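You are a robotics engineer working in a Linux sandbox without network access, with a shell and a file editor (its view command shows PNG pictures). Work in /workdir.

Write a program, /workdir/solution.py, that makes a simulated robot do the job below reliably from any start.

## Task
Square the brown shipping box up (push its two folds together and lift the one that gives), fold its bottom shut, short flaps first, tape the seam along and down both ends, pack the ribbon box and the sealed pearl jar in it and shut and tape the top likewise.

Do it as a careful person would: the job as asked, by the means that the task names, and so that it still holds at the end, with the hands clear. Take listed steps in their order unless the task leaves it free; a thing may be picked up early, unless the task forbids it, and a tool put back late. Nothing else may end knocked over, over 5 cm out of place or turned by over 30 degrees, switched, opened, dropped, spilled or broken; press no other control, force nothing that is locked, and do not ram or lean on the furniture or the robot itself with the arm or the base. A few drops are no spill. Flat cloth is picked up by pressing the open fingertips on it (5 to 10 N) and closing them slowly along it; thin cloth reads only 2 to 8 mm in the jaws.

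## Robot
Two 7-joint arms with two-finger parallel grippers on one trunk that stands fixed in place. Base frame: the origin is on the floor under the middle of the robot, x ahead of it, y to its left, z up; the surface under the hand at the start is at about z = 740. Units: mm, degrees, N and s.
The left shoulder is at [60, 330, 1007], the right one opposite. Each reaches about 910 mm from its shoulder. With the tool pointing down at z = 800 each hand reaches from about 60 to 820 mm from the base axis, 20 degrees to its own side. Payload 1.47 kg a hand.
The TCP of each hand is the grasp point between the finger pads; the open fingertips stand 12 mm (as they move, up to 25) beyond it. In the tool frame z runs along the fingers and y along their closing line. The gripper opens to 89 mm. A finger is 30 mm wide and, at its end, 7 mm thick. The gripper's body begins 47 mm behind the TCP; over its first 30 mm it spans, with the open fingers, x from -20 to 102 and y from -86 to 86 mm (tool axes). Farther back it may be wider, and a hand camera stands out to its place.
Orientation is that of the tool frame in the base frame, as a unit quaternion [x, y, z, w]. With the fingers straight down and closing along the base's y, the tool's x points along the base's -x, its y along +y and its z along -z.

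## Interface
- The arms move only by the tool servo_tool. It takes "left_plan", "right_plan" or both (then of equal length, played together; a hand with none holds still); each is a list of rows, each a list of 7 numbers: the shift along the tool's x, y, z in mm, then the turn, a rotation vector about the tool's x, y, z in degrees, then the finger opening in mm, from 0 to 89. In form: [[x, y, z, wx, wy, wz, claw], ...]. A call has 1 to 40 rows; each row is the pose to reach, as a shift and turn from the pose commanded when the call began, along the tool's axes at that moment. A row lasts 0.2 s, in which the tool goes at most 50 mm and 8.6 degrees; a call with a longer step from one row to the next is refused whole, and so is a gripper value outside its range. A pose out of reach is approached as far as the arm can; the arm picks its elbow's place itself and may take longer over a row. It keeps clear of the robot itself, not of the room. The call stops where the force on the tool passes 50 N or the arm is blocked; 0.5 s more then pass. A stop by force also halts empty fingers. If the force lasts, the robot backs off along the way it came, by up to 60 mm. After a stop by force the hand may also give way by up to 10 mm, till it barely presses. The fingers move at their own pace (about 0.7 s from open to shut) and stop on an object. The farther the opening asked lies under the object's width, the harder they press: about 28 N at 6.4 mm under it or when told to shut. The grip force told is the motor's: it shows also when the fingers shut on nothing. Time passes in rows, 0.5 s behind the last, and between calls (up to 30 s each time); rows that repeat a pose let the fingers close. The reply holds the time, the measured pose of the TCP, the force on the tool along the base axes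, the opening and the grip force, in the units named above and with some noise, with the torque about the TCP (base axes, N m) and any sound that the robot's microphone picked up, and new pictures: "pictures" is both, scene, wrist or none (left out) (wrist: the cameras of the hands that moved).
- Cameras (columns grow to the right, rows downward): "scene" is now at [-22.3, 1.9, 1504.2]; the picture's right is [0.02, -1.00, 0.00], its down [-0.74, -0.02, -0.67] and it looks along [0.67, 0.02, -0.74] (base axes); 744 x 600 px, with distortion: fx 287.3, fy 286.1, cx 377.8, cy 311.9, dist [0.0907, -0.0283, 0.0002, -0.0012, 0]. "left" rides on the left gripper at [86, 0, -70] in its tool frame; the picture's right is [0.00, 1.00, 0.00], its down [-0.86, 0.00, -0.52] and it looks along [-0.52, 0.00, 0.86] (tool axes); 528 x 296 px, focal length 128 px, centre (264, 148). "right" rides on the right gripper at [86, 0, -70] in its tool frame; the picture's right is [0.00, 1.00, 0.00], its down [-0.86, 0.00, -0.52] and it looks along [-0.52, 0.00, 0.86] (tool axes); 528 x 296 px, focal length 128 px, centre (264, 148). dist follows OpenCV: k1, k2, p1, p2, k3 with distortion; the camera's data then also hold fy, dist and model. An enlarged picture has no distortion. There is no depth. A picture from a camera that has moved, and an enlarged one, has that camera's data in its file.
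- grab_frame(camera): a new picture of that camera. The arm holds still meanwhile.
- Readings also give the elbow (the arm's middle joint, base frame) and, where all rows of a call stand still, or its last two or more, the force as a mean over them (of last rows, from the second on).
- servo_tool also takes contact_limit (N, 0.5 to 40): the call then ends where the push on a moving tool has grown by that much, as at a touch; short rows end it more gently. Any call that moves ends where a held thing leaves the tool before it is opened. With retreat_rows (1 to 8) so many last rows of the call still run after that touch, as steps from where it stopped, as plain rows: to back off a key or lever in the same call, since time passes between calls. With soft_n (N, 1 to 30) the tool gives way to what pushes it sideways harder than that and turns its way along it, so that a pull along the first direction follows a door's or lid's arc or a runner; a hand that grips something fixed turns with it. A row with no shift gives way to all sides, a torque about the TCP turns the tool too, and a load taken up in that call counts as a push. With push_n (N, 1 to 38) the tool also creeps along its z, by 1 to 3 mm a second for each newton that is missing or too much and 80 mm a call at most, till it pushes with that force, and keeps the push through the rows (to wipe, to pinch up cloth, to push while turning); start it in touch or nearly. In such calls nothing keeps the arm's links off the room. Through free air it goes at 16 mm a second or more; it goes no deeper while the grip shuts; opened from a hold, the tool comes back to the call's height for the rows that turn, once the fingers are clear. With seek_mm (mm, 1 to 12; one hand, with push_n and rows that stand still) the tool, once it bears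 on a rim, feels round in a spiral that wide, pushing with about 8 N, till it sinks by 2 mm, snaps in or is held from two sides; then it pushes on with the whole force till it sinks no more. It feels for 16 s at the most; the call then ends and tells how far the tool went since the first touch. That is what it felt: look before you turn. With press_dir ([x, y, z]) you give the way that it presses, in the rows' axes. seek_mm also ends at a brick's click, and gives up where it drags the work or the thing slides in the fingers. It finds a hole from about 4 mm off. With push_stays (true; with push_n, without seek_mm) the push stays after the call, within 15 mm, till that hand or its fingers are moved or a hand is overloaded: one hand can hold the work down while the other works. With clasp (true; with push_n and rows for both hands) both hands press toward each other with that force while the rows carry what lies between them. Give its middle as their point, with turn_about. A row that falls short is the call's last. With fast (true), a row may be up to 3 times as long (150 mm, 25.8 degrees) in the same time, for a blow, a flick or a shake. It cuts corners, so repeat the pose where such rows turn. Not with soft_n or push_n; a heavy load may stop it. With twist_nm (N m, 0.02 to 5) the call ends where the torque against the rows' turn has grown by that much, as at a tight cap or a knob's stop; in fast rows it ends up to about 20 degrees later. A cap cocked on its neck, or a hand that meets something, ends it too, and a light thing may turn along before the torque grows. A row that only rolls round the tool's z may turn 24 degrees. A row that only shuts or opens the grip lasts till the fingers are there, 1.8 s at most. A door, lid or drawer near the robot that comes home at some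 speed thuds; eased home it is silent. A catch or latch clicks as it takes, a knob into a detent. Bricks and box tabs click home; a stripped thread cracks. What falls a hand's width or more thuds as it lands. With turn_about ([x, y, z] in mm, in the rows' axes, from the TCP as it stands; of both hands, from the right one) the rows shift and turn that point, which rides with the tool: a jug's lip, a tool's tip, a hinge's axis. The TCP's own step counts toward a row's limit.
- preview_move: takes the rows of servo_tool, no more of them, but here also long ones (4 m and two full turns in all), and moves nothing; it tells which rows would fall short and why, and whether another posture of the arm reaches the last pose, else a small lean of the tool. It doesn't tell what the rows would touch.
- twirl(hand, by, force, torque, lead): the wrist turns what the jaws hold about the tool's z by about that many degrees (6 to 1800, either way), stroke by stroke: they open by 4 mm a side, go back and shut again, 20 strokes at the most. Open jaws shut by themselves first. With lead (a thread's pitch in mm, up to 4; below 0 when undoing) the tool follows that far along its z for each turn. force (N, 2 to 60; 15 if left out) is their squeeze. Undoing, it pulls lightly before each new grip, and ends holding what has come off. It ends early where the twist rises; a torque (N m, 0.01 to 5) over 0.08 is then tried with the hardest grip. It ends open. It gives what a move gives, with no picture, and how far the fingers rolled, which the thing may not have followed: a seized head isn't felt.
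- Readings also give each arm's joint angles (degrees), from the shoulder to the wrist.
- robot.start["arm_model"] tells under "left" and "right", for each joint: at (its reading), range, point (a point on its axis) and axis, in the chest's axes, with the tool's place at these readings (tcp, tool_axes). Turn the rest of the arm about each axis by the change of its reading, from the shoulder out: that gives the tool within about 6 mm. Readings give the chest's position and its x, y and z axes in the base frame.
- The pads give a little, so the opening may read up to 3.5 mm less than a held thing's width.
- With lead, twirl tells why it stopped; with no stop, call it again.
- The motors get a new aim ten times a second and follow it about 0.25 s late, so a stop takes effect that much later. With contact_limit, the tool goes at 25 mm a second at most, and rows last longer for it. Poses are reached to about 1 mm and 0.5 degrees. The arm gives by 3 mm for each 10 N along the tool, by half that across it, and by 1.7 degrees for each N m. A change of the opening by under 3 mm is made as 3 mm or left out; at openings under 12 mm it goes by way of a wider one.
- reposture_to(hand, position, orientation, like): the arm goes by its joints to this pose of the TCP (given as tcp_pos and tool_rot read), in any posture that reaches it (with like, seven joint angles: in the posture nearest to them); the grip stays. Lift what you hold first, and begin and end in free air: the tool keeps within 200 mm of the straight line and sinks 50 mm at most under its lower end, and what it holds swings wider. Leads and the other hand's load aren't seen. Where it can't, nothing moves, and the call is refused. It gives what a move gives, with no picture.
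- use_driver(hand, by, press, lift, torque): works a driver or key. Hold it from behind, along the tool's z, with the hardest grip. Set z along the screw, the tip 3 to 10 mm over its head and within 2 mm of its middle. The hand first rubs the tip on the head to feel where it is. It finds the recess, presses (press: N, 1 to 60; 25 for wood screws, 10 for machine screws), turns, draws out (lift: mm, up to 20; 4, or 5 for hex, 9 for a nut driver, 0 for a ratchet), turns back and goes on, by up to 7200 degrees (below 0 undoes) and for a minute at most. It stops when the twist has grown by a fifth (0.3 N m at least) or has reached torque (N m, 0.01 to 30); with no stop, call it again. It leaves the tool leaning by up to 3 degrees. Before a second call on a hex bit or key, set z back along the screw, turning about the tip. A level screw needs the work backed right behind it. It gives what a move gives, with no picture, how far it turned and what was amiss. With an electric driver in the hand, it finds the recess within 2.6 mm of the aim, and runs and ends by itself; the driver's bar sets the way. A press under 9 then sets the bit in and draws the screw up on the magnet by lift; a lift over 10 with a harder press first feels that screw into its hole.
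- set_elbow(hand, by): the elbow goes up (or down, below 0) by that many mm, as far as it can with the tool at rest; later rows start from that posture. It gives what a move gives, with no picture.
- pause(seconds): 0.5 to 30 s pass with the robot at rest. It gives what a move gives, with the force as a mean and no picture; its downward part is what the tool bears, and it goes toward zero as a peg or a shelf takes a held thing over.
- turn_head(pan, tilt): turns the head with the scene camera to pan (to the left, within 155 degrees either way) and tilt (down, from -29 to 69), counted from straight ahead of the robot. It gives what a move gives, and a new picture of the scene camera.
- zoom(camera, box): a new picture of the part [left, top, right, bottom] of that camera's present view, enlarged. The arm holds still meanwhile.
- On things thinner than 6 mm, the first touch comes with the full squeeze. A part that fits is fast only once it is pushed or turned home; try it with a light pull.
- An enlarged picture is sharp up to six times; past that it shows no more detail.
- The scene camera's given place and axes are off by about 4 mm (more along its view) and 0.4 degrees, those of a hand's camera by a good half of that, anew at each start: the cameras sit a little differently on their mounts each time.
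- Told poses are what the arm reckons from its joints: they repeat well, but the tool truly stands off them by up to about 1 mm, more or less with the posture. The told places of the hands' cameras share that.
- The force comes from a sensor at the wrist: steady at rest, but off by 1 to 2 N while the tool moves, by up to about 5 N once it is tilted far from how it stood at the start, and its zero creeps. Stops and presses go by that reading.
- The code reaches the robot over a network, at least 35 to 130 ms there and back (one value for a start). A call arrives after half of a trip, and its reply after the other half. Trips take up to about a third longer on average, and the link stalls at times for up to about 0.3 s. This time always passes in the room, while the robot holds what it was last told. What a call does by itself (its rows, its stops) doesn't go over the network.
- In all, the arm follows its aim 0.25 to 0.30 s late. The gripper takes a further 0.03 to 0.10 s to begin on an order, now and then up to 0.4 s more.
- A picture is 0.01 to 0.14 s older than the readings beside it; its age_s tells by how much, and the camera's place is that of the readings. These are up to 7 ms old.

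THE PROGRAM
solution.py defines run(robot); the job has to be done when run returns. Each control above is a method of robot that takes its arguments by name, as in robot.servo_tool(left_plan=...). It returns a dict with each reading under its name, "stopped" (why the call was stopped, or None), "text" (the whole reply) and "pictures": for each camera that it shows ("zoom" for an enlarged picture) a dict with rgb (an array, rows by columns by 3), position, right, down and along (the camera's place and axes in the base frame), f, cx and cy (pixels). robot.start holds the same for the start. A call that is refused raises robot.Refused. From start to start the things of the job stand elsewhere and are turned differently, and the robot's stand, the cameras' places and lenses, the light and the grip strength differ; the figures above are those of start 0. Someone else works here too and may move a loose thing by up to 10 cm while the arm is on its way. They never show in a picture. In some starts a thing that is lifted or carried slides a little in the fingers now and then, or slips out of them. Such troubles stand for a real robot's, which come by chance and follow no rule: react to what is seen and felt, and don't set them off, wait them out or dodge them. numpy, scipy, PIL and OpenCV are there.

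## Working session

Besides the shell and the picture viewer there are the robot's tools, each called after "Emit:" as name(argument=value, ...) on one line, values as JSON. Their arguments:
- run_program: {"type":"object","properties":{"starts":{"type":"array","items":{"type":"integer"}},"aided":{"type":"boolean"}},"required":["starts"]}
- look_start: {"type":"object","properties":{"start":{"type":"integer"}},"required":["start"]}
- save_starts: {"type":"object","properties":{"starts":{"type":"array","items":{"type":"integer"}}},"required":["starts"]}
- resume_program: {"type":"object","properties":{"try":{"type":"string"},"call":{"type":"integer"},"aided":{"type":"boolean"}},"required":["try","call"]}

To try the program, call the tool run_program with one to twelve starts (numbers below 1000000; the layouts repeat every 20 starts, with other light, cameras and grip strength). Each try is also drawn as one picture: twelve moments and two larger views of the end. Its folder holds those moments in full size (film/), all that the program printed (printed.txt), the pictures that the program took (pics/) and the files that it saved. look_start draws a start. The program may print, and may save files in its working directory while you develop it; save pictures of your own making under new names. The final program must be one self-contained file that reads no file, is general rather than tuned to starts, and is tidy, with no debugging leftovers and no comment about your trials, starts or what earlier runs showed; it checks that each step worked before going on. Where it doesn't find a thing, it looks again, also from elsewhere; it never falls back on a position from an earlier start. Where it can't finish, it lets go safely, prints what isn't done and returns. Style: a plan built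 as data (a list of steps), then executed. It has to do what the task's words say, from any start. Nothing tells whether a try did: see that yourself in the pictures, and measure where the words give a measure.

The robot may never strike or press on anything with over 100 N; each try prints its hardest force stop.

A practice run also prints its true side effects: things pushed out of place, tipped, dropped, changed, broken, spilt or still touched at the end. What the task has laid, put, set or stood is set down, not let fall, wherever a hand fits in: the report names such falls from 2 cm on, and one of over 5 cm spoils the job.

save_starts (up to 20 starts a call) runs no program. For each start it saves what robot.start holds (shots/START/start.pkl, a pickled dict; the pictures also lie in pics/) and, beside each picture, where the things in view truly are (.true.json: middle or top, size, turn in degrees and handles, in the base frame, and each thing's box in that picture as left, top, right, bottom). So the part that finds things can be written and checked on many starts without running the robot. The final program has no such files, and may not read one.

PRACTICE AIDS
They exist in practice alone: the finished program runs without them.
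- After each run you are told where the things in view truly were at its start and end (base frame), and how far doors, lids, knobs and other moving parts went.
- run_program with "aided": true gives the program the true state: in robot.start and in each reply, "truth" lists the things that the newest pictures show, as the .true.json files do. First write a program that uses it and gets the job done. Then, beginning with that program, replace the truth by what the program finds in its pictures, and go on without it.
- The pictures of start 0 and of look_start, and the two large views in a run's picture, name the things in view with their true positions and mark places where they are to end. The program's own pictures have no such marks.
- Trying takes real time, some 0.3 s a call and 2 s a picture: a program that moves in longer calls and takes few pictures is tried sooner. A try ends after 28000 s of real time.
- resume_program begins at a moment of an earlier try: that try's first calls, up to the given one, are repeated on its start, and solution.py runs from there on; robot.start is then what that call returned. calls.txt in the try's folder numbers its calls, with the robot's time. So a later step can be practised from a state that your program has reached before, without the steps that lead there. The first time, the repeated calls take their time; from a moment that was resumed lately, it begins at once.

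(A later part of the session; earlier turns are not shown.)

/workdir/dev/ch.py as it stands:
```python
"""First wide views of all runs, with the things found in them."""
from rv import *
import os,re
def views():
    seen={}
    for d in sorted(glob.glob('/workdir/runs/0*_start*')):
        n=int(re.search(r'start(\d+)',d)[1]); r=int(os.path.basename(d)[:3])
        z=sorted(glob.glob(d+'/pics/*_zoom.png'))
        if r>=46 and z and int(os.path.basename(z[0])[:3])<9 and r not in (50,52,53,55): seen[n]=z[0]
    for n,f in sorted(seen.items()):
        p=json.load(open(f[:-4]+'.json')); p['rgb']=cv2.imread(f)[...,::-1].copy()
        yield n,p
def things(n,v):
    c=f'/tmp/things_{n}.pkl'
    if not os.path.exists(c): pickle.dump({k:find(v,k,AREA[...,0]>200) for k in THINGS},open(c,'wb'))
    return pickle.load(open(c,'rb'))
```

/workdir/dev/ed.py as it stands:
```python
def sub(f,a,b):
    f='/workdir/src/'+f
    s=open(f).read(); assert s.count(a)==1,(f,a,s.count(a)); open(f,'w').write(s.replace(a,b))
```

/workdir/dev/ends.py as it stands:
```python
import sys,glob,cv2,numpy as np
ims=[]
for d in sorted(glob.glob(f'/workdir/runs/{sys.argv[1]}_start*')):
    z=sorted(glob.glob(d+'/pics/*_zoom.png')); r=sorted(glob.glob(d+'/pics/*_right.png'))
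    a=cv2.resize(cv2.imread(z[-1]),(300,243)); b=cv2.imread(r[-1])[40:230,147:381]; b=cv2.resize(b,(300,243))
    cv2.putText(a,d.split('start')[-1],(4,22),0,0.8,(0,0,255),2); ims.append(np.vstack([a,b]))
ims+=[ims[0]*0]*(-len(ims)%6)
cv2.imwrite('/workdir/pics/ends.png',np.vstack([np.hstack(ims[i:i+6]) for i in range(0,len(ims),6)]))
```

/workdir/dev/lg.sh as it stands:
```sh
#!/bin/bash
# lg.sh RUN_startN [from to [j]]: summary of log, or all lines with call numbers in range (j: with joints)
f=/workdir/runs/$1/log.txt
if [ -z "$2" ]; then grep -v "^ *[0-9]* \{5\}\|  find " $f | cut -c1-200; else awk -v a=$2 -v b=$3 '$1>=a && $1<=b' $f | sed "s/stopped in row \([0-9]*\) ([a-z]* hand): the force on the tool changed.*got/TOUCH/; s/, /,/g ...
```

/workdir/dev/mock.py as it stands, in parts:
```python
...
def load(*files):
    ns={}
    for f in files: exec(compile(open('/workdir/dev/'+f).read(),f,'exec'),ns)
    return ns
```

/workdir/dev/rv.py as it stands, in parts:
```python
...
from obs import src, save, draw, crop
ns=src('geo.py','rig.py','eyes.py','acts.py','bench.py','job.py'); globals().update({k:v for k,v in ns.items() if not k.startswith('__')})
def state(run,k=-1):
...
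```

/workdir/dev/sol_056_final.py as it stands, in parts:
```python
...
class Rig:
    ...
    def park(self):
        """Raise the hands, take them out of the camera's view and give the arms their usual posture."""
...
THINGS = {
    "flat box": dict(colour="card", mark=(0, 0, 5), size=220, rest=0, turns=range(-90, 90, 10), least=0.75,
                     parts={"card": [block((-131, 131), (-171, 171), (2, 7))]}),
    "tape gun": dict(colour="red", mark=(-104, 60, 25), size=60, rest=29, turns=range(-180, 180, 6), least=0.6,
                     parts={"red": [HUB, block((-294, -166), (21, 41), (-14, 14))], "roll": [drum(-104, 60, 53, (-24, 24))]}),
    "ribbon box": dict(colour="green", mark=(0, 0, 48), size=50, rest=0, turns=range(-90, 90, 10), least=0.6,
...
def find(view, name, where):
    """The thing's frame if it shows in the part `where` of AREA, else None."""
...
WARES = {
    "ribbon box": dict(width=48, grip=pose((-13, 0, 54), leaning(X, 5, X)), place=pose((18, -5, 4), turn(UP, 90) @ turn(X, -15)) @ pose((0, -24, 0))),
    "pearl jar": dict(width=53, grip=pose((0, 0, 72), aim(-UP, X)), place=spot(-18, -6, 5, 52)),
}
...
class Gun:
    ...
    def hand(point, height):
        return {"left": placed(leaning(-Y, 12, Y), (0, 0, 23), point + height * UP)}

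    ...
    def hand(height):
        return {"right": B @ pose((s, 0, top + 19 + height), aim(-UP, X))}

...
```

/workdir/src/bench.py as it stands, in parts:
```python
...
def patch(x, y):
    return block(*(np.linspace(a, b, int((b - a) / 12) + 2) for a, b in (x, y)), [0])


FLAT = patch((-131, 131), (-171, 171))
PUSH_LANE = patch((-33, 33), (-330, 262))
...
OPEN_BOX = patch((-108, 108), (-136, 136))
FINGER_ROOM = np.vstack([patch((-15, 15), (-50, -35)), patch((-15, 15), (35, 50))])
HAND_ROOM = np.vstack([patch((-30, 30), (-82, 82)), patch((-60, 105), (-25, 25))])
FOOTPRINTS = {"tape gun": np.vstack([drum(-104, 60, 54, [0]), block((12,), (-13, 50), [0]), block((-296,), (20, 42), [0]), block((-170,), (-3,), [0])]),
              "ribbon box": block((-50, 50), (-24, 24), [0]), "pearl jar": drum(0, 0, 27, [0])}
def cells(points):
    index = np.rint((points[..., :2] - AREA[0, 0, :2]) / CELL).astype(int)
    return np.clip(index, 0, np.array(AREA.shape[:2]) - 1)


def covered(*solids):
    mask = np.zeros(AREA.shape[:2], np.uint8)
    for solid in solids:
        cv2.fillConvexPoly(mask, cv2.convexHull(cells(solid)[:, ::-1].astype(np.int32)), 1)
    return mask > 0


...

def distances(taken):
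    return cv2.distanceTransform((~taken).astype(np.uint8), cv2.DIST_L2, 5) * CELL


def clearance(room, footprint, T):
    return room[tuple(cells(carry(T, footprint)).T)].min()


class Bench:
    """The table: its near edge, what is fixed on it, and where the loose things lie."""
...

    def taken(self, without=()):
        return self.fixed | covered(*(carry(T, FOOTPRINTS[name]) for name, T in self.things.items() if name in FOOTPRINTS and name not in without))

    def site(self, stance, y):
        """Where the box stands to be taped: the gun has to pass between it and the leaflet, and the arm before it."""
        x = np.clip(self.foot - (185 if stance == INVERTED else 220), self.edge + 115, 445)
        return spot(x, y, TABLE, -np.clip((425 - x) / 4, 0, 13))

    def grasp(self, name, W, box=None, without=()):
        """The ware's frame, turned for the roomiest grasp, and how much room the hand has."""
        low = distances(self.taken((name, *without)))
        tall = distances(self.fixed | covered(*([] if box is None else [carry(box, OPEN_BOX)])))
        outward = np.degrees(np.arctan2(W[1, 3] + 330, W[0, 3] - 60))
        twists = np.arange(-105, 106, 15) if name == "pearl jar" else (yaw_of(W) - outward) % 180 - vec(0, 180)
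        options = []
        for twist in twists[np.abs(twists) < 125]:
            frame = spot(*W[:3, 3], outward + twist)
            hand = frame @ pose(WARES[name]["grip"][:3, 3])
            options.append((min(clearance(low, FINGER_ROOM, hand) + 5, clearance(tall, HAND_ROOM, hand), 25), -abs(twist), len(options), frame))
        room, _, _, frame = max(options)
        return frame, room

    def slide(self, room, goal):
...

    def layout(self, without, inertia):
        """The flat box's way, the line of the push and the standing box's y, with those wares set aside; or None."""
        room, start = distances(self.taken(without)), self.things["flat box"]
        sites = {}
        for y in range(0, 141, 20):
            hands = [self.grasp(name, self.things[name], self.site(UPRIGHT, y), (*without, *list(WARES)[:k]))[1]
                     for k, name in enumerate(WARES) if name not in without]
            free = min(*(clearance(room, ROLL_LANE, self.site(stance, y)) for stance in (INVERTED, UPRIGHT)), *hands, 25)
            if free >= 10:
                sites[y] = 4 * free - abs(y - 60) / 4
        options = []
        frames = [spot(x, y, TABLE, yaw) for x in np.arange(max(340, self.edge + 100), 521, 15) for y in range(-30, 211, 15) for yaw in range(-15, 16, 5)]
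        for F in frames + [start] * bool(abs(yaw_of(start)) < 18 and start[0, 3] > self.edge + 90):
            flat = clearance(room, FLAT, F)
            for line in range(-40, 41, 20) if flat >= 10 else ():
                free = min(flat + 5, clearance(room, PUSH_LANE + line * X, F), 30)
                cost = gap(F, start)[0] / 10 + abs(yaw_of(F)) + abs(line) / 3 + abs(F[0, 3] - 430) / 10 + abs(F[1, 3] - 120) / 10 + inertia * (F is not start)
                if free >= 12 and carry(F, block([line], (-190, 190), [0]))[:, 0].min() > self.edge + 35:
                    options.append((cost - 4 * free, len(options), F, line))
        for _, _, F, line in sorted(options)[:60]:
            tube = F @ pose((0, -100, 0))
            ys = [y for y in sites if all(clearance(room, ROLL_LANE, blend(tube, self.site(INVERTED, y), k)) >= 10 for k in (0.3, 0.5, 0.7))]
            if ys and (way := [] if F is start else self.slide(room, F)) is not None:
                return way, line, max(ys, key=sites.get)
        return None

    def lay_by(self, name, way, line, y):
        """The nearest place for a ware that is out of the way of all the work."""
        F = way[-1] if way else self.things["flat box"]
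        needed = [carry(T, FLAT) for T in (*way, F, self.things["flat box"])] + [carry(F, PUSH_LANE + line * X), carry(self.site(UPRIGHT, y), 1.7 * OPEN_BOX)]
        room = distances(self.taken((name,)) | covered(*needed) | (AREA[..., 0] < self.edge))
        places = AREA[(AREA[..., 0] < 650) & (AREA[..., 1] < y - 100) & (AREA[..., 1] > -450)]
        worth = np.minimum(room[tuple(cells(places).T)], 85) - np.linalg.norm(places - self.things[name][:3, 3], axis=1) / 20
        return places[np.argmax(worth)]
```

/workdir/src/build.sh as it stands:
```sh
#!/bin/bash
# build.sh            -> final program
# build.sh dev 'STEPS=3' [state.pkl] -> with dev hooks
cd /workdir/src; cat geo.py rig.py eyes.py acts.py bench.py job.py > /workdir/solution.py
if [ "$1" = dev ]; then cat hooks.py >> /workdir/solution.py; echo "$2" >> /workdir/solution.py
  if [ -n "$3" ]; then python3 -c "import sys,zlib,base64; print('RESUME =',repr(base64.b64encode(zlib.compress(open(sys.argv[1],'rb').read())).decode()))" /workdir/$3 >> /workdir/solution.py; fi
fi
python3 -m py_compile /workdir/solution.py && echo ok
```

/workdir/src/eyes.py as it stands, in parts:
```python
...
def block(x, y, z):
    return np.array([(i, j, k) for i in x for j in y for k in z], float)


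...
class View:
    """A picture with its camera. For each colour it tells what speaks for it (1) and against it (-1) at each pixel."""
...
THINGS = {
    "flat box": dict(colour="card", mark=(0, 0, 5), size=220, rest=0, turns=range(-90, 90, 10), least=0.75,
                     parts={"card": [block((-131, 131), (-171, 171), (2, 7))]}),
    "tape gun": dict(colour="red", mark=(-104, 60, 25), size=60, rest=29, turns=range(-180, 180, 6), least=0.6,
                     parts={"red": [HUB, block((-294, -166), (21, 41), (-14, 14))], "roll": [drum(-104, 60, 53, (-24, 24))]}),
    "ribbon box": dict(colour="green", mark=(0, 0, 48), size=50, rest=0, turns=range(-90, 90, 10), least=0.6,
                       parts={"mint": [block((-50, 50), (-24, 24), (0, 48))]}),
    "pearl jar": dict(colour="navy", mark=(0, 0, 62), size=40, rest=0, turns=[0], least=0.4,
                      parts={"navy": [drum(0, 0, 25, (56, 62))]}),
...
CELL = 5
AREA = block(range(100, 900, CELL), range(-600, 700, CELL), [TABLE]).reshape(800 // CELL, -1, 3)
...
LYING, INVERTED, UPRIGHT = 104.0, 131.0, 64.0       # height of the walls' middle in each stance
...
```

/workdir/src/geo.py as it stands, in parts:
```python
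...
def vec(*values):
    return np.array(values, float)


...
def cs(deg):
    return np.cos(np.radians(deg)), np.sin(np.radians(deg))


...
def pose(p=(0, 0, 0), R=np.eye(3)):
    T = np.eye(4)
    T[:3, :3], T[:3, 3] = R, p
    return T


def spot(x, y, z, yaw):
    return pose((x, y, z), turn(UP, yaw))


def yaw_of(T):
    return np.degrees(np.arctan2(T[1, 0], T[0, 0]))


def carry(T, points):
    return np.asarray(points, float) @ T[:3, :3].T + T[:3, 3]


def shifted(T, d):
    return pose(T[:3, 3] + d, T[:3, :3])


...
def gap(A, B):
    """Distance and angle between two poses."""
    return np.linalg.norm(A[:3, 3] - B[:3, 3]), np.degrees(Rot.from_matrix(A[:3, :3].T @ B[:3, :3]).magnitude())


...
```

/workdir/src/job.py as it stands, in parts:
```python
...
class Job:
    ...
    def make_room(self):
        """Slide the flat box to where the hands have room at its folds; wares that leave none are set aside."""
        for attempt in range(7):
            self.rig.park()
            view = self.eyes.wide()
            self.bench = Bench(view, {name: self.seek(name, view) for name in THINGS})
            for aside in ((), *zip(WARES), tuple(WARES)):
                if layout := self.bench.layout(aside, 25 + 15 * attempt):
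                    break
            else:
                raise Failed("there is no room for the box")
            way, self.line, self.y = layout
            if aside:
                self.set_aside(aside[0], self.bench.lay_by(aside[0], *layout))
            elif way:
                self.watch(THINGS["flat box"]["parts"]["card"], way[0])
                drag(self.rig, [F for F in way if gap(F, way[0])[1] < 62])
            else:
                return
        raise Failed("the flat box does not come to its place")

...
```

View /workdir/pics/ends.png

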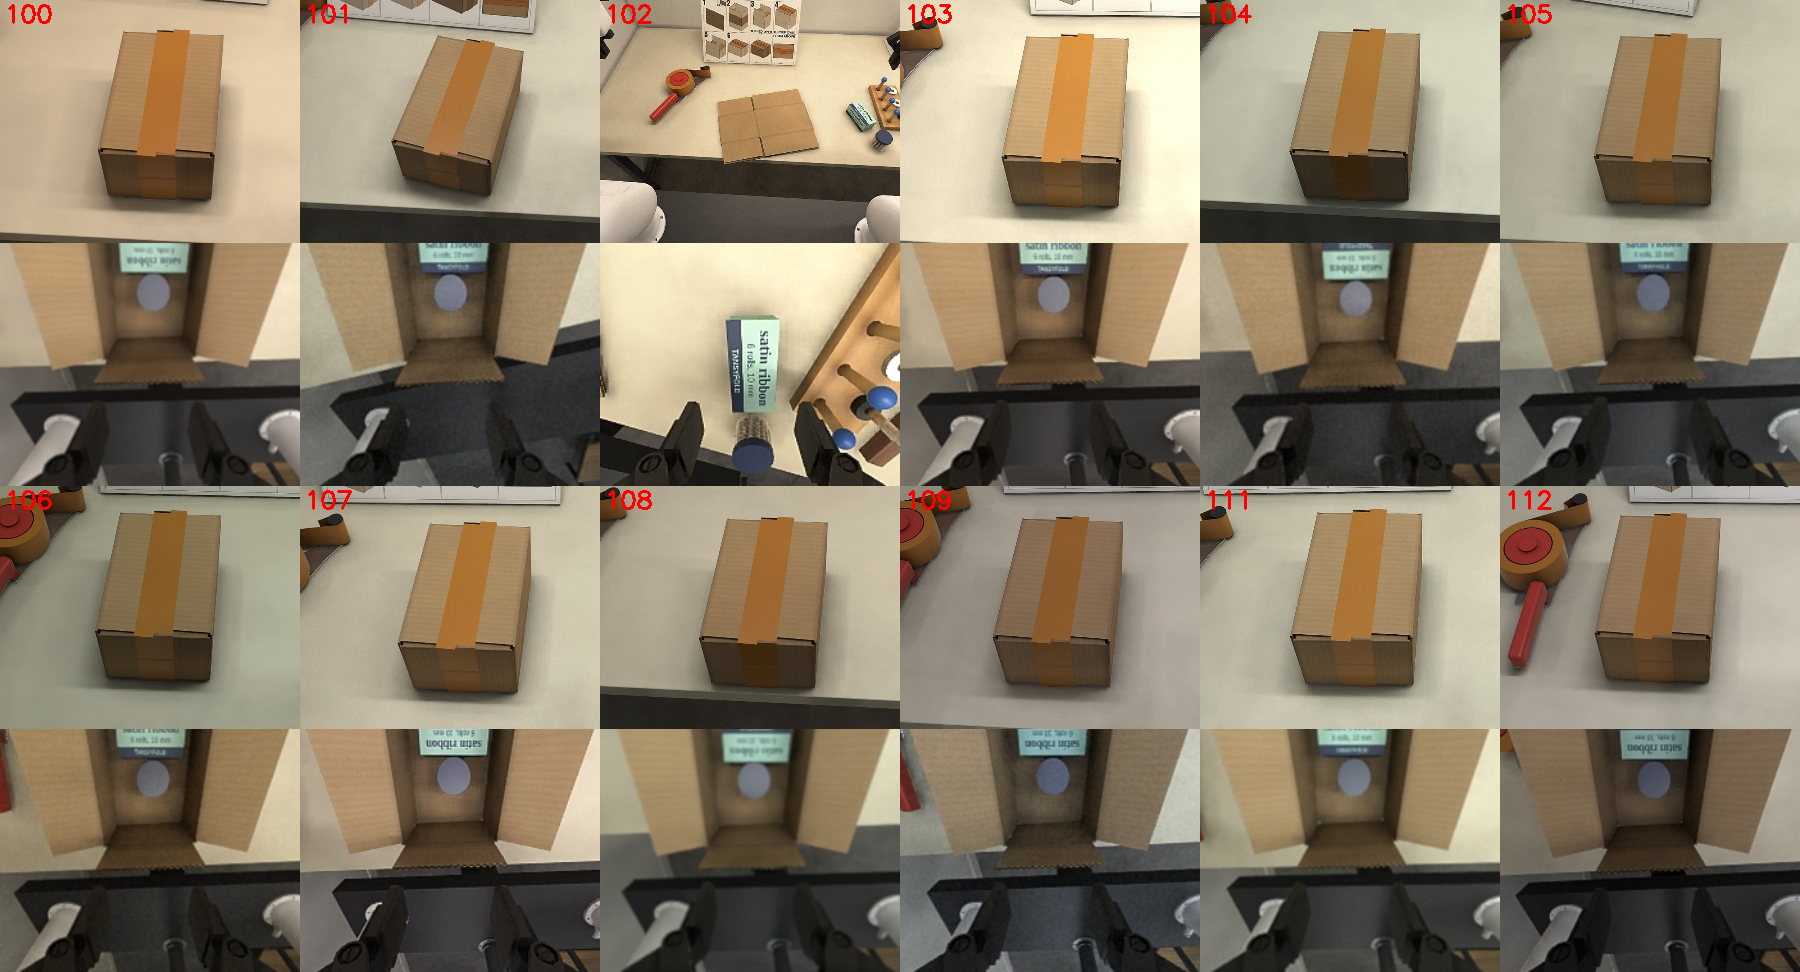

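```bash
cd /workdir; cat > dev/room.py <<'EOF'
"""Offline: does make_room converge on shuffled layouts?"""
from ch import *
import time,collections
rng=np.random.default_rng(int(sys.argv[1])); N=int(sys.argv[2])
base=[]
for n,p in views():
    v=View(p); th=things(n,v)
    if all(T is not None for T in th.values()) and n>=20: base.append((n,Bench(v,th),th))
def ok(b,th,name):
    foot=lambda k: FLAT if k=='flat box' else FOOTPRINTS[k]
    room=distances(b.fixed|covered(*(carry(T,foot(k)) for k,T in th.items() if k!=name)))
    return clearance(room,patch((-50,50),(-24,24)) if name=='ribbon box' else foot(name),th[name])>=15 and th[name][0,3]>b.edge+(90 if name=='flat box' else 50)
stats=collections.Counter()
for trial in range(N):
    n,b,th=base[rng.integers(len(base))]; th=dict(th)
    for name in ('flat box','ribbon box','pearl jar','tape gun'):
        old=th[name]
        for _ in range(30):
            r=100*np.sqrt(rng.random())*(.5 if name=='tape gun' else 1); d=vec(*cs(rng.uniform(0,360)),0)*r
            th[name]=shifted(old,d)@spot(0,0,0,rng.uniform(-1,1)*{'flat box':30,'tape gun':3}.get(name,90))
            if ok(b,th,name): break
        else: th[name]=old
    first=dict(th); acts=[]
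    noise=lambda T,mm,deg: T@spot(*rng.normal(0,mm,2),0,rng.normal(0,deg))
    for attempt in range(7):
        b.things={k:noise(T,1,.3) for k,T in th.items()}
        r=PLANNER(b,attempt) if 'PLANNER' in globals() else next(((a,l) for a in ((),*zip(WARES),tuple(WARES)) if (l:=b.layout(a,25+15*attempt))),None)
        if not r: acts.append('NOROOM'); break
        aside,layout=r; way=layout[0]
        if aside: th[aside[0]]=noise(pose(b.lay_by(aside[0],*layout),th[aside[0]][:3,:3]),2,1); acts.append(aside[0][0])
        elif way: th['flat box']=noise([F for F in way if gap(F,way[0])[1]<62][-1],4,2); acts.append('D')
        else: break
    else: acts.append('LOOP')
    key=' '.join(acts); stats[key]+=1
    if 'LOOP' in key or 'NOROOM' in key:
        print(n,int(b.edge),int(b.foot),key,{k[:4]:(np.round(T[:2,3]).astype(int).tolist(),round(yaw_of(T))) for k,T in first.items()},flush=True)
        pickle.dump((n,first),open(f'/tmp/room_{sys.argv[1]}_{trial}.pkl','wb'))
print(stats.most_common())
EOF
(time timeout 550 dev/py dev/room.py 1 120) > /tmp/r1.txt 2>&1 & (timeout 550 dev/py dev/room.py 2 120) > /tmp/r2.txt 2>&1; wait; cat /tmp/r1.txt /tmp/r2.txt | cut -c1-400
```

```text
105 275 695 r r r r r r r LOOP {'flat': ([508, 74], -9), 'tape': ([626, 353], -10), 'ribb': ([603, -297], 31), 'pear': ([381, -131], 67)}
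57 190 655 r r r r r r r LOOP {'flat': ([361, 60], -16), 'tape': ([540, 225], -14), 'ribb': ([630, -302], -22), 'pear': ([252, -251], -16)}
57 190 655 r r r r r r r LOOP {'flat': ([347, 0], -1), 'tape': ([590, 232], -12), 'ribb': ([565, -249], 28), 'pear': ([253, -248], -58)}
[('D', 79), ('D D', 12), ('', 7), ('r D', 6), ('p D', 4), ('r r r r r r r LOOP', 3), ('r', 2), ('r p D', 2), ('D r r r r', 1), ('r r D', 1), ('r D D', 1), ('r p', 1), ('p D D', 1)]

real	1m41.064s
user	1m39.625s
sys	0m0.890s
105 275 695 r r r r r r r LOOP {'flat': ([503, 163], -10), 'tape': ([656, 355], -12), 'ribb': ([628, -296], 15), 'pear': ([355, -126], 35)}
105 275 695 D D D D D D D LOOP {'flat': ([504, 163], -17), 'tape': ([603, 353], -12), 'ribb': ([529, -155], 64), 'pear': ([359, -111], -40)}
23 280 700 r r r r r D r LOOP {'flat': ([443, 116], -40), 'tape': ([583, 305], -14), 'ribb': ([586, -249], -132), 'pear': ([361, -127], -21)}
35 195 610 r r r r r r r LOOP {'flat': ([347, 40], 50), 'tape': ([548, 242], -4), 'ribb': ([542, -277], -61), 'pear': ([413, -277], -64)}
112 240 690 r r r r r r r LOOP {'flat': ([451, -13], -14), 'tape': ([676, 203], -4), 'ribb': ([636, -245], 44), 'pear': ([454, -253], 66)}
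28 325 790 r r r r r r r LOOP {'flat': ([500, 144], 18), 'tape': ([661, 361], -14), 'ribb': ([542, -331], -4), 'pear': ([545, -157], -57)}
57 190 655 r r r r r r D LOOP {'flat': ([410, -71], -37), 'tape': ([549, 307], -13), 'ribb': ([567, -211], -69), 'pear': ([258, -302], -36)}
[('D', 72), ('r D', 11), ('', 10), ('D D', 10), ('r r r r r r r LOOP', 4), ('p D', 3), ('r', 2), ('D D D D D D D LOOP', 1), ('r r r r r D r LOOP', 1), ('D D D D', 1), ('r D D D D', 1), ('D D D D D', 1), ('r p', 1), ('r r r r r r D LOOP', 1), ('r D D', 1)]
```

```bash
cd /workdir; cat > /tmp/p7.py <<'EOF'
from ch import *
V={n:p for n,p in views()}
ims=[]
for f in sorted(glob.glob('/tmp/room_*.pkl')):
    n,th=pickle.load(open(f,'rb')); v=View(V[n]); b=Bench(v,things(n,v)); b.things=dict(th)
    r=next(((a,l) for a in ((),*zip(WARES),tuple(WARES)) if (l:=b.layout(a,25))),None)
    aside,layout=r
    print(f[10:-4],n,'free grasp',[round(float(b.grasp(k,th[k])[1])) for k in WARES],aside,layout[1:],aside and b.lay_by(aside[0],*layout))
    img=np.zeros(AREA.shape[:2]+(3,),np.uint8)+255; img[covered(carry(th['flat box'],FLAT))]=(120,170,200); img[b.taken()]=(0,0,255); img[b.fixed]=0; img[AREA[...,0]<b.edge]//=2
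    if aside: c=cells(b.lay_by(aside[0],*layout)); img[c[0]-1:c[0]+2,c[1]-1:c[1]+2]=(0,160,0)
    F=layout[0][-1] if layout[0] else th['flat box']
    for pts in (carry(F,FLAT),carry(F,PUSH_LANE+layout[1]*X),carry(b.site(UPRIGHT,layout[2]),OPEN_BOX)): cv2.polylines(img,[cv2.convexHull(cells(pts)[:,::-1].astype(np.int32))],True,(255,0,0))
    im=np.ascontiguousarray(img[::-1,::-1]); cv2.putText(im,f[10:-4],(2,155),0,.4,(0,255,255)); ims.append(im)
ims+=[ims[0]*0]*(-len(ims)%4)
cv2.imwrite('/workdir/pics/loops.png',cv2.resize(np.vstack([np.hstack(ims[i:i+4]) for i in range(0,len(ims),4)]),None,fx=1.5,fy=1.5,interpolation=0))
EOF
dev/py /tmp/p7.py
```

```text
1_10 105 free grasp [0, 25] ('ribbon box',) (0, 100) [ 605. -295.  740.]
1_36 57 free grasp [0, 25] ('ribbon box',) (-20, 60) [ 605. -330.  740.]
1_45 57 free grasp [0, 25] ('ribbon box',) (0, 60) [ 565. -255.  740.]
2_0 105 free grasp [5, 25] ('ribbon box',) (0, 100) [ 630. -295.  740.]
2_109 57 free grasp [0, 25] ('ribbon box',) (0, 60) [ 570. -275.  740.]
2_17 105 free grasp [25, 25] () (0, 120) ()
2_30 23 free grasp [25, 25] ('ribbon box',) (-40, 140) [ 645. -315.  740.]
2_42 35 free grasp [0, 25] ('ribbon box',) (-40, 60) [ 530. -280.  740.]
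2_48 112 free grasp [0, 25] ('ribbon box',) (0, 60) [ 620. -255.  740.]
2_69 28 free grasp [0, 25] ('ribbon box',) (0, 80) [ 545. -305.  740.]
```

View /workdir/pics/loops.png

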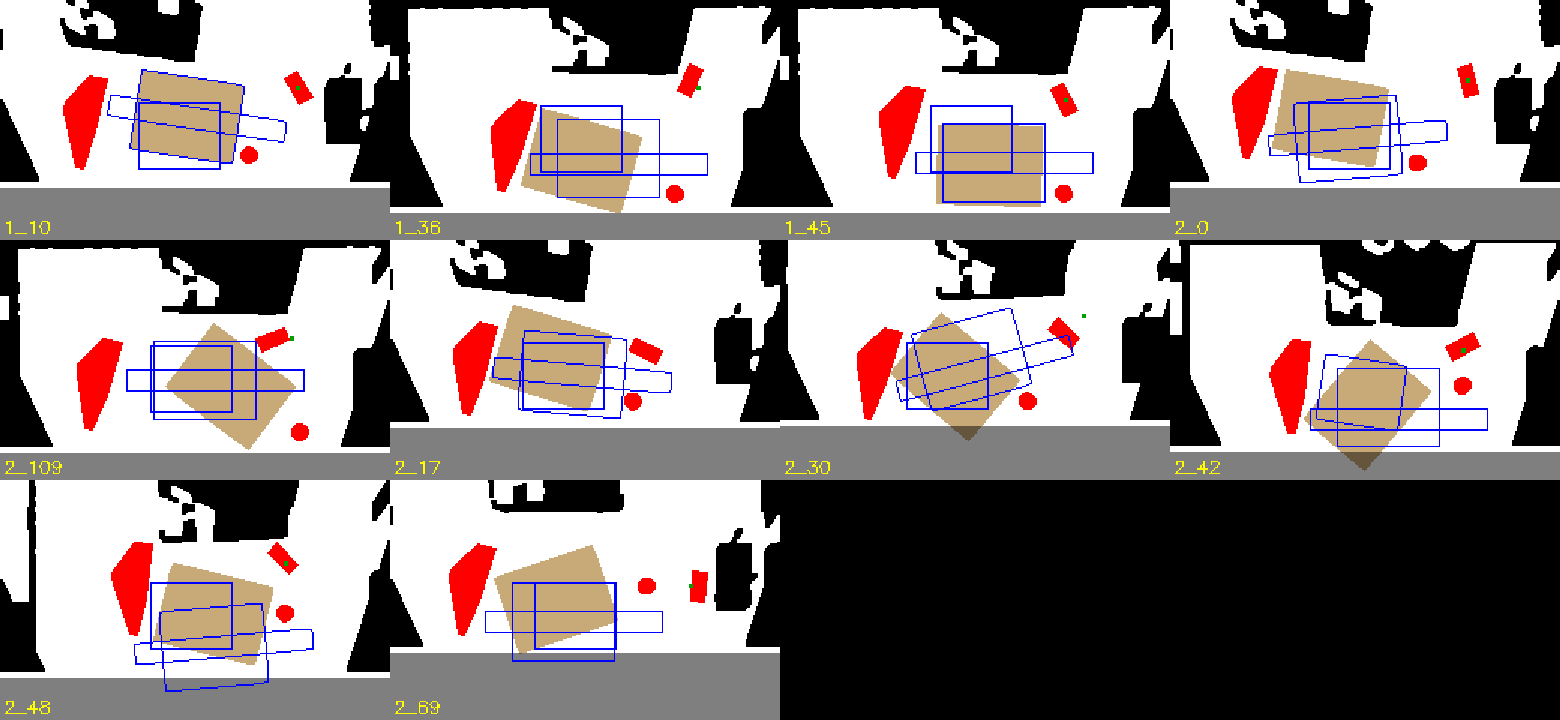

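```bash
cd /workdir; cat > /tmp/e5.py <<'EOF'
from ed import sub
sub("bench.py", '''def distances(taken):
    return cv2.distanceTransform((~taken).astype(np.uint8), cv2.DIST_L2, 5) * CELL
''', '''def distances(taken):
    """How far each cell lies outside what is taken; inside it, that is below 0."""
    outside, inside = (cv2.distanceTransform(mask.astype(np.uint8), cv2.DIST_L2, 5).clip(0, 200) for mask in (~taken, taken))
    return (outside - inside) * CELL
''')
sub("bench.py", '''    def taken(self, without=()):
        return self.fixed | covered(*(carry(T, FOOTPRINTS[name]) for name, T in self.things.items() if name in FOOTPRINTS and name not in without))
''', '''    def loose(self, without):
        return covered(*(carry(self.things[name], FOOTPRINTS[name]) for name in self.things if name in FOOTPRINTS and name not in without))
''')
sub("bench.py", '''        """The ware's frame, turned for the roomiest grasp, and how much room the hand has."""
        low = distances(self.taken((name, *without)))
        tall = distances(self.fixed | covered(*([] if box is None else [carry(box, OPEN_BOX)])))
''', '''        """The ware's frame, turned for the roomiest grasp, and how much room the box and the loose things leave the hand."""
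        fixed, low = distances(self.fixed), distances(self.loose((name, *without)))
        tall = distances(covered(*([] if box is None else [carry(box, OPEN_BOX)])))
''')
sub("bench.py", '''            options.append((min(clearance(low, FINGER_ROOM, hand) + 5, clearance(tall, HAND_ROOM, hand), 25), -abs(twist), len(options), frame))
        room, _, _, frame = max(options)
        return frame, room
''', '''            room = min(clearance(low, FINGER_ROOM, hand) + 5, clearance(tall, HAND_ROOM, hand), 25)
            options.append((min(room, clearance(fixed, HAND_ROOM, hand)), -abs(twist), len(options), frame, room))
        return max(options)[-2:]
''')
sub("bench.py", '''    def layout(self, without, inertia):
        """The flat box's way, the line of the push and the standing box's y, with those wares set aside; or None."""
        room, start = distances(self.taken(without)), self.things["flat box"]
''', '''    def layout(self, without, moves):
        """The flat box's way, the line of the push and the standing box's y, with those wares set aside; or None.

        The more moves have been made already, the rather the flat box stays where it is.
        """
        room, start = distances(self.fixed | self.loose(without)), self.things["flat box"]
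''')
sub("bench.py", '''            flat = clearance(room, FLAT, F)
            for line in range(-40, 41, 20) if flat >= 10 else ():
                free = min(flat + 5, clearance(room, PUSH_LANE + line * X, F), 30)
                cost = gap(F, start)[0] / 10 + abs(yaw_of(F)) + abs(line) / 3 + abs(F[0, 3] - 430) / 10 + abs(F[1, 3] - 120) / 10 + inertia * (F is not start)
                if free >= 12 and carry(F, block([line], (-190, 190), [0]))[:, 0].min() > self.edge + 35:
                    options.append((cost - 4 * free, len(options), F, line))
''', '''            flat, needed = clearance(room, FLAT, F) + 5, 10 if F is start and moves > 1 else 12
            cost = (gap(F, start)[0] + abs(F[0, 3] - 430) + abs(F[1, 3] - 120)) / 10 + abs(yaw_of(F)) + (25 + 15 * moves) * (F is not start)
            for line in range(-40, 41, 20) if flat >= needed else ():
                free = min(flat, clearance(room, PUSH_LANE + line * X, F), 30)
                if free >= needed and carry(F, block([line], (-190, 190), [0]))[:, 0].min() > self.edge + 35:
                    options.append((cost + abs(line) / 3 - 4 * free, len(options), F, line))
''')
sub("bench.py", '''room = distances(self.taken((name,)) | covered(*needed) | (AREA[..., 0] < self.edge))''', '''room = distances(self.fixed | self.loose((name,)) | covered(*needed) | (AREA[..., 0] < self.edge))''')
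sub("job.py", '''        for attempt in range(7):
            self.rig.park()''', '''        for moves in range(7):
            self.rig.park()''')
sub("job.py", '''self.bench.layout(aside, 25 + 15 * attempt)''', '''self.bench.layout(aside, moves)''')
EOF
dev/py /tmp/e5.py; grep -n "taken(" src/*.py; sed -i 's/b.layout(a,25+15\*attempt)/b.layout(a,attempt)/' dev/room.py; rm /tmp/room_*.pkl
(timeout 550 dev/py dev/room.py 1 250) > /tmp/r1.txt 2>&1 & (timeout 550 dev/py dev/room.py 2 250) > /tmp/r2.txt 2>&1; wait; cat /tmp/r1.txt /tmp/r2.txt | cut -c1-400
```

```text
[('D', 182), ('D D', 25), ('', 19), ('p D', 8), ('D D D', 5), ('r D', 4), ('r', 2), ('p D D', 2), ('D D D D', 1), ('D r', 1), ('r p D', 1)]
[('D', 172), ('D D', 31), ('', 26), ('p D', 6), ('r D', 6), ('D D D', 3), ('r p D', 2), ('r', 2), ('p D D', 1), ('r D D', 1)]
```

```bash
cd /workdir; cat > /tmp/p8.py <<'EOF'
from ch import *
old={}; exec(open('/workdir/dev/sol_056_final.py').read(),old)
def plan(b,arg):
    r=next(((a,l) for a in ((),*zip(WARES),tuple(WARES)) if (l:=b.layout(a,arg))),None)
    if not r: return None
    a,(way,line,y)=r
    g=[round(yaw_of(b.grasp(k,b.things[k],b.site(UPRIGHT,y),list(WARES)[:i])[0])) for i,k in enumerate(WARES)]
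    return a,(np.round(way[-1][:2,3]).astype(int).tolist(),round(yaw_of(way[-1]))) if way else 'stay',line,y,g
same=0
for n,p in views():
    v=View(p); th={k:find(v,k,AREA[...,0]>200) for k in THINGS}
    A,B=plan(old['Bench'](old['View'](p),dict(th)),25),plan(Bench(v,dict(th)),0)
    if A==B: same+=1
    else: print(n,A,'->',B)
print('same',same)
EOF
dev/py /tmp/p8.py; ls runs/044_start0/film
```

```text
7 ((), ([445, 135], 15), 0, 100, [4, -73]) -> ((), ([445, 135], 15), 0, 120, [4, -58])
21 ((), ([355, 120], -5), 0, 100, [136, 15]) -> ((), ([355, 120], -5), 0, 120, [136, 15])
30 ((), ([400, 120], -10), 0, 100, [29, 24]) -> ((), ([400, 120], -10), 0, 120, [29, 24])
33 ((), ([390, 120], -5), 0, 100, [21, -49]) -> ((), ([390, 120], -5), 0, 100, [21, -64])
41 ((), ([345, 120], 0), 0, 100, [-45, 15]) -> ((), ([345, 120], 0), 0, 100, [135, 15])
47 ((), ([445, 150], 15), 0, 120, [4, -73]) -> ((), ([445, 150], 15), 0, 140, [4, -43])
56 ((), ([385, 120], 0), 0, 120, [35, -61]) -> ((), ([385, 120], 0), 0, 120, [35, -46])
75 ((), ([340, 0], 0), -40, 100, [-21, -1]) -> ((), ([340, 0], 0), -40, 60, [-21, -1])
101 ((), ([340, 135], 0), 0, 60, [-45, 16]) -> ((), ([340, 135], 0), 0, 60, [135, 16])
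102 (('ribbon box', 'pearl jar'), ([385, 120], 0), -40, 60, [25, 13]) -> ((), ([400, 30], -15), 0, 60, [25, 13])
107 ((), ([355, 120], -5), -20, 100, [4, -73]) -> ((), ([355, 120], -5), -20, 120, [4, -58])
same 48
00_0s.png
01_27s.png
02_62s.png
03_90s.png
04_132s.png
05_168s.png
06_236s.png
07_294s.png
08_408s.png
09_506s.png
10_660s.png
11_694s.png
```

```bash
cd /workdir; dev/lg.sh 044_start0 332 348 | cut -c1-190; grep -h "slip \[" runs/044_start0/log.txt | cut -c1-100; for d in runs/04[89]_* runs/05[14]_*; do grep -h "slip \[" $d/log.txt | python3 -c "
import sys,re
L=[(l.split()[0],eval(re.search(r'slip (\[.*?\])',l)[1]),float(re.search(r'grip ([\d.]+)',l)[1])) for l in sys.stdin if 'grip' in l]
big=[(n,s[0],s[2]) for n,s,g in L if abs(s[2])>9 or abs(s[0])>9]
if L: print('$d'[5:],round(L[0][2],1),big or '',end=' | ')"; done
```

```text
 332 tape_seam:812 l[680,48,997] F[6.4,-1.4,-3.5] w22 r[385,58,883] F[-4.7,-4.5,20.1] w68 
 333 settle:769 l[680,48,997] F[7.1,-1.5,-3.4] w22 r[385,58,883] F[-4.6,-4.4,20.2] w68 
 334 tape_seam:812 l[679,49,963] F[6.6,-1.2,-3.7] w22 r[385,58,883] F[-4.7,-4.6,20.0] w68 heard: rip,rip
 335 settle:769 l[678,49,964] F[7.1,-1.4,-4.0] w22 r[385,58,883] F[-4.6,-4.4,20.2] w68 
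 336 tape_seam:814 l[678,48,938] F[7.0,-1.3,-3.8] w22 r[385,58,883] F[-4.6,-4.5,20.1] w68 heard: snap,rip
 337 tape_seam:816 l[666,48,948] F[5.0,-1.2,-3.9] w22 r[385,58,883] F[-4.5,-4.3,20.0] w68 
 338 tape_seam:819 l[672,46,963] F[1.3,-1.2,-4.0] w22 r[385,58,883] F[-4.4,-4.3,20.0] w68 
 339 tape_seam:821 l[628,48,1096] F[1.3,-1.2,-4.0] w22 r[385,58,883] F[-4.2,-4.3,20.0] w68 heard: snap
 340 release_seam:751 r[385,56,922] F[0.5,-0.4,0.2] w80 
 341 release_seam:752 r[379,-115,942] F[0.6,-0.8,0.5] w80 
 342 tape_seam:823 l[484,54,1112] F[1.5,-1.3,-4.2] w22 
 343 grab_frame left ['check_grip:676','wrist:445'] 
 343 slip [-0.5,1.1,-0.1,1.3] seen [-0.6,3.1,-3.4]
 344 put_back:724 l[460,285,1077] F[1.1,-1.1,-0.2] w0 stopped in row 15 (left hand): the held thing left the tool; the commanded pose is now the measured one heard: thud
 344 !! FAILED stopped in row 15 (left hand): the held thing left the tool; the commanded pose is now the measured one [('tape',1140),('put_back',724),('go',159),('work',155)]
 345 park:184 l[460,285,1077] F[1.1,-1.2,0.0] w0 r[379,-115,1051] F[0.9,-0.4,0.0] w80 
 346 park:186 l[380,400,1130] F[-0.1,-0.9,0.4] w0 r[381,-329,1129] F[1.0,-0.4,0.3] w80 
  81   slip [-1.5, 0.3, 0.3, -1.0] seen [-0.8, 3.6, -3.5]
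  85   slip [1.4, -0.4, 4.1, 0.0] seen [-0.8, 3.6, -3.5]
  88   slip [1.4, 0.5, 4.5, 0.0] seen [-0.8, 3.6, -3.5]
 116   slip [1.0, 1.4, 4.4, -0.4] seen [-0.8, 3.6, -3.5]
 150   slip [0.9, 1.9, 3.1, 1.0] seen [-0.8, 3.6, -3.5]
 152   slip [0.8, 1.0, 4.0, -0.4] seen [-0.8, 3.6, -3.5]
 267   slip [-1.2, 0.7, 0.9, -0.4] seen [-0.6, 3.1, -3.4]
 271   slip [-1.0, 0.9, 0.7, 0.4] seen [-0.6, 3.1, -3.4]
 274   slip [-0.8, 1.1, 0.9, 0.3] seen [-0.6, 3.1, -3.4]
 307   slip [-1.0, 1.0, 1.0, 0.0] seen [-0.6, 3.1, -3.4]
 343   slip [-0.5, 1.1, -0.1, 1.3] seen [-0.6, 3.1, -3.4]
048_start1 25.9  | 048_start10 27.5  | 048_start12 20.0  | 048_start13 27.9  | 048_start14 27.9  | 048_start15 28.3  | 048_start6 27.7  | 048_start7 19.7  | 048_start8 27.8  | 048_start9 27.6  | 049_start16 28.3  | 049_start19 26.1  | 049_start21 27.5  | 049_start22 28.0  | 049_start23 28.2  | 049_start25 19.8 [('160', 11.8, 17.6), ('380', 10.5, 16.8)] | 049_start31 27.9  | 051_start20 27.2  | 051_start24 27.7  | 051_start26 28.3  | 051_start27 27.8  | 051_start29 27.5  | 051_start32 28.1  | 051_start36 27.9  | 051_start37 27.4  | 051_start38 27.9  | 051_start39 27.3  | 051_start41 19.8  | 051_start55 27.5  | 054_start28 22.7  | 054_start30 28.3  | 054_start33 19.8 [('443', 10.3, 6.9), ('449', 18.3, 25.0)] | 054_start34 27.9  | 054_start47 28.5  | 054_start56 20.4 [('238', 10.8, 22.0), ('243', 11.0, 18.6), ('250', 14.2, 27.7), ('522', 15.6, 26.2)] | 054_start57 27.5  | 054_start58 25.0  | 054_start61 28.4  | 054_start75 28.0  | 
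```

```bash
cd /workdir; src/build.sh && cp solution.py dev/sol_057_final.py
```

```text
ok
```

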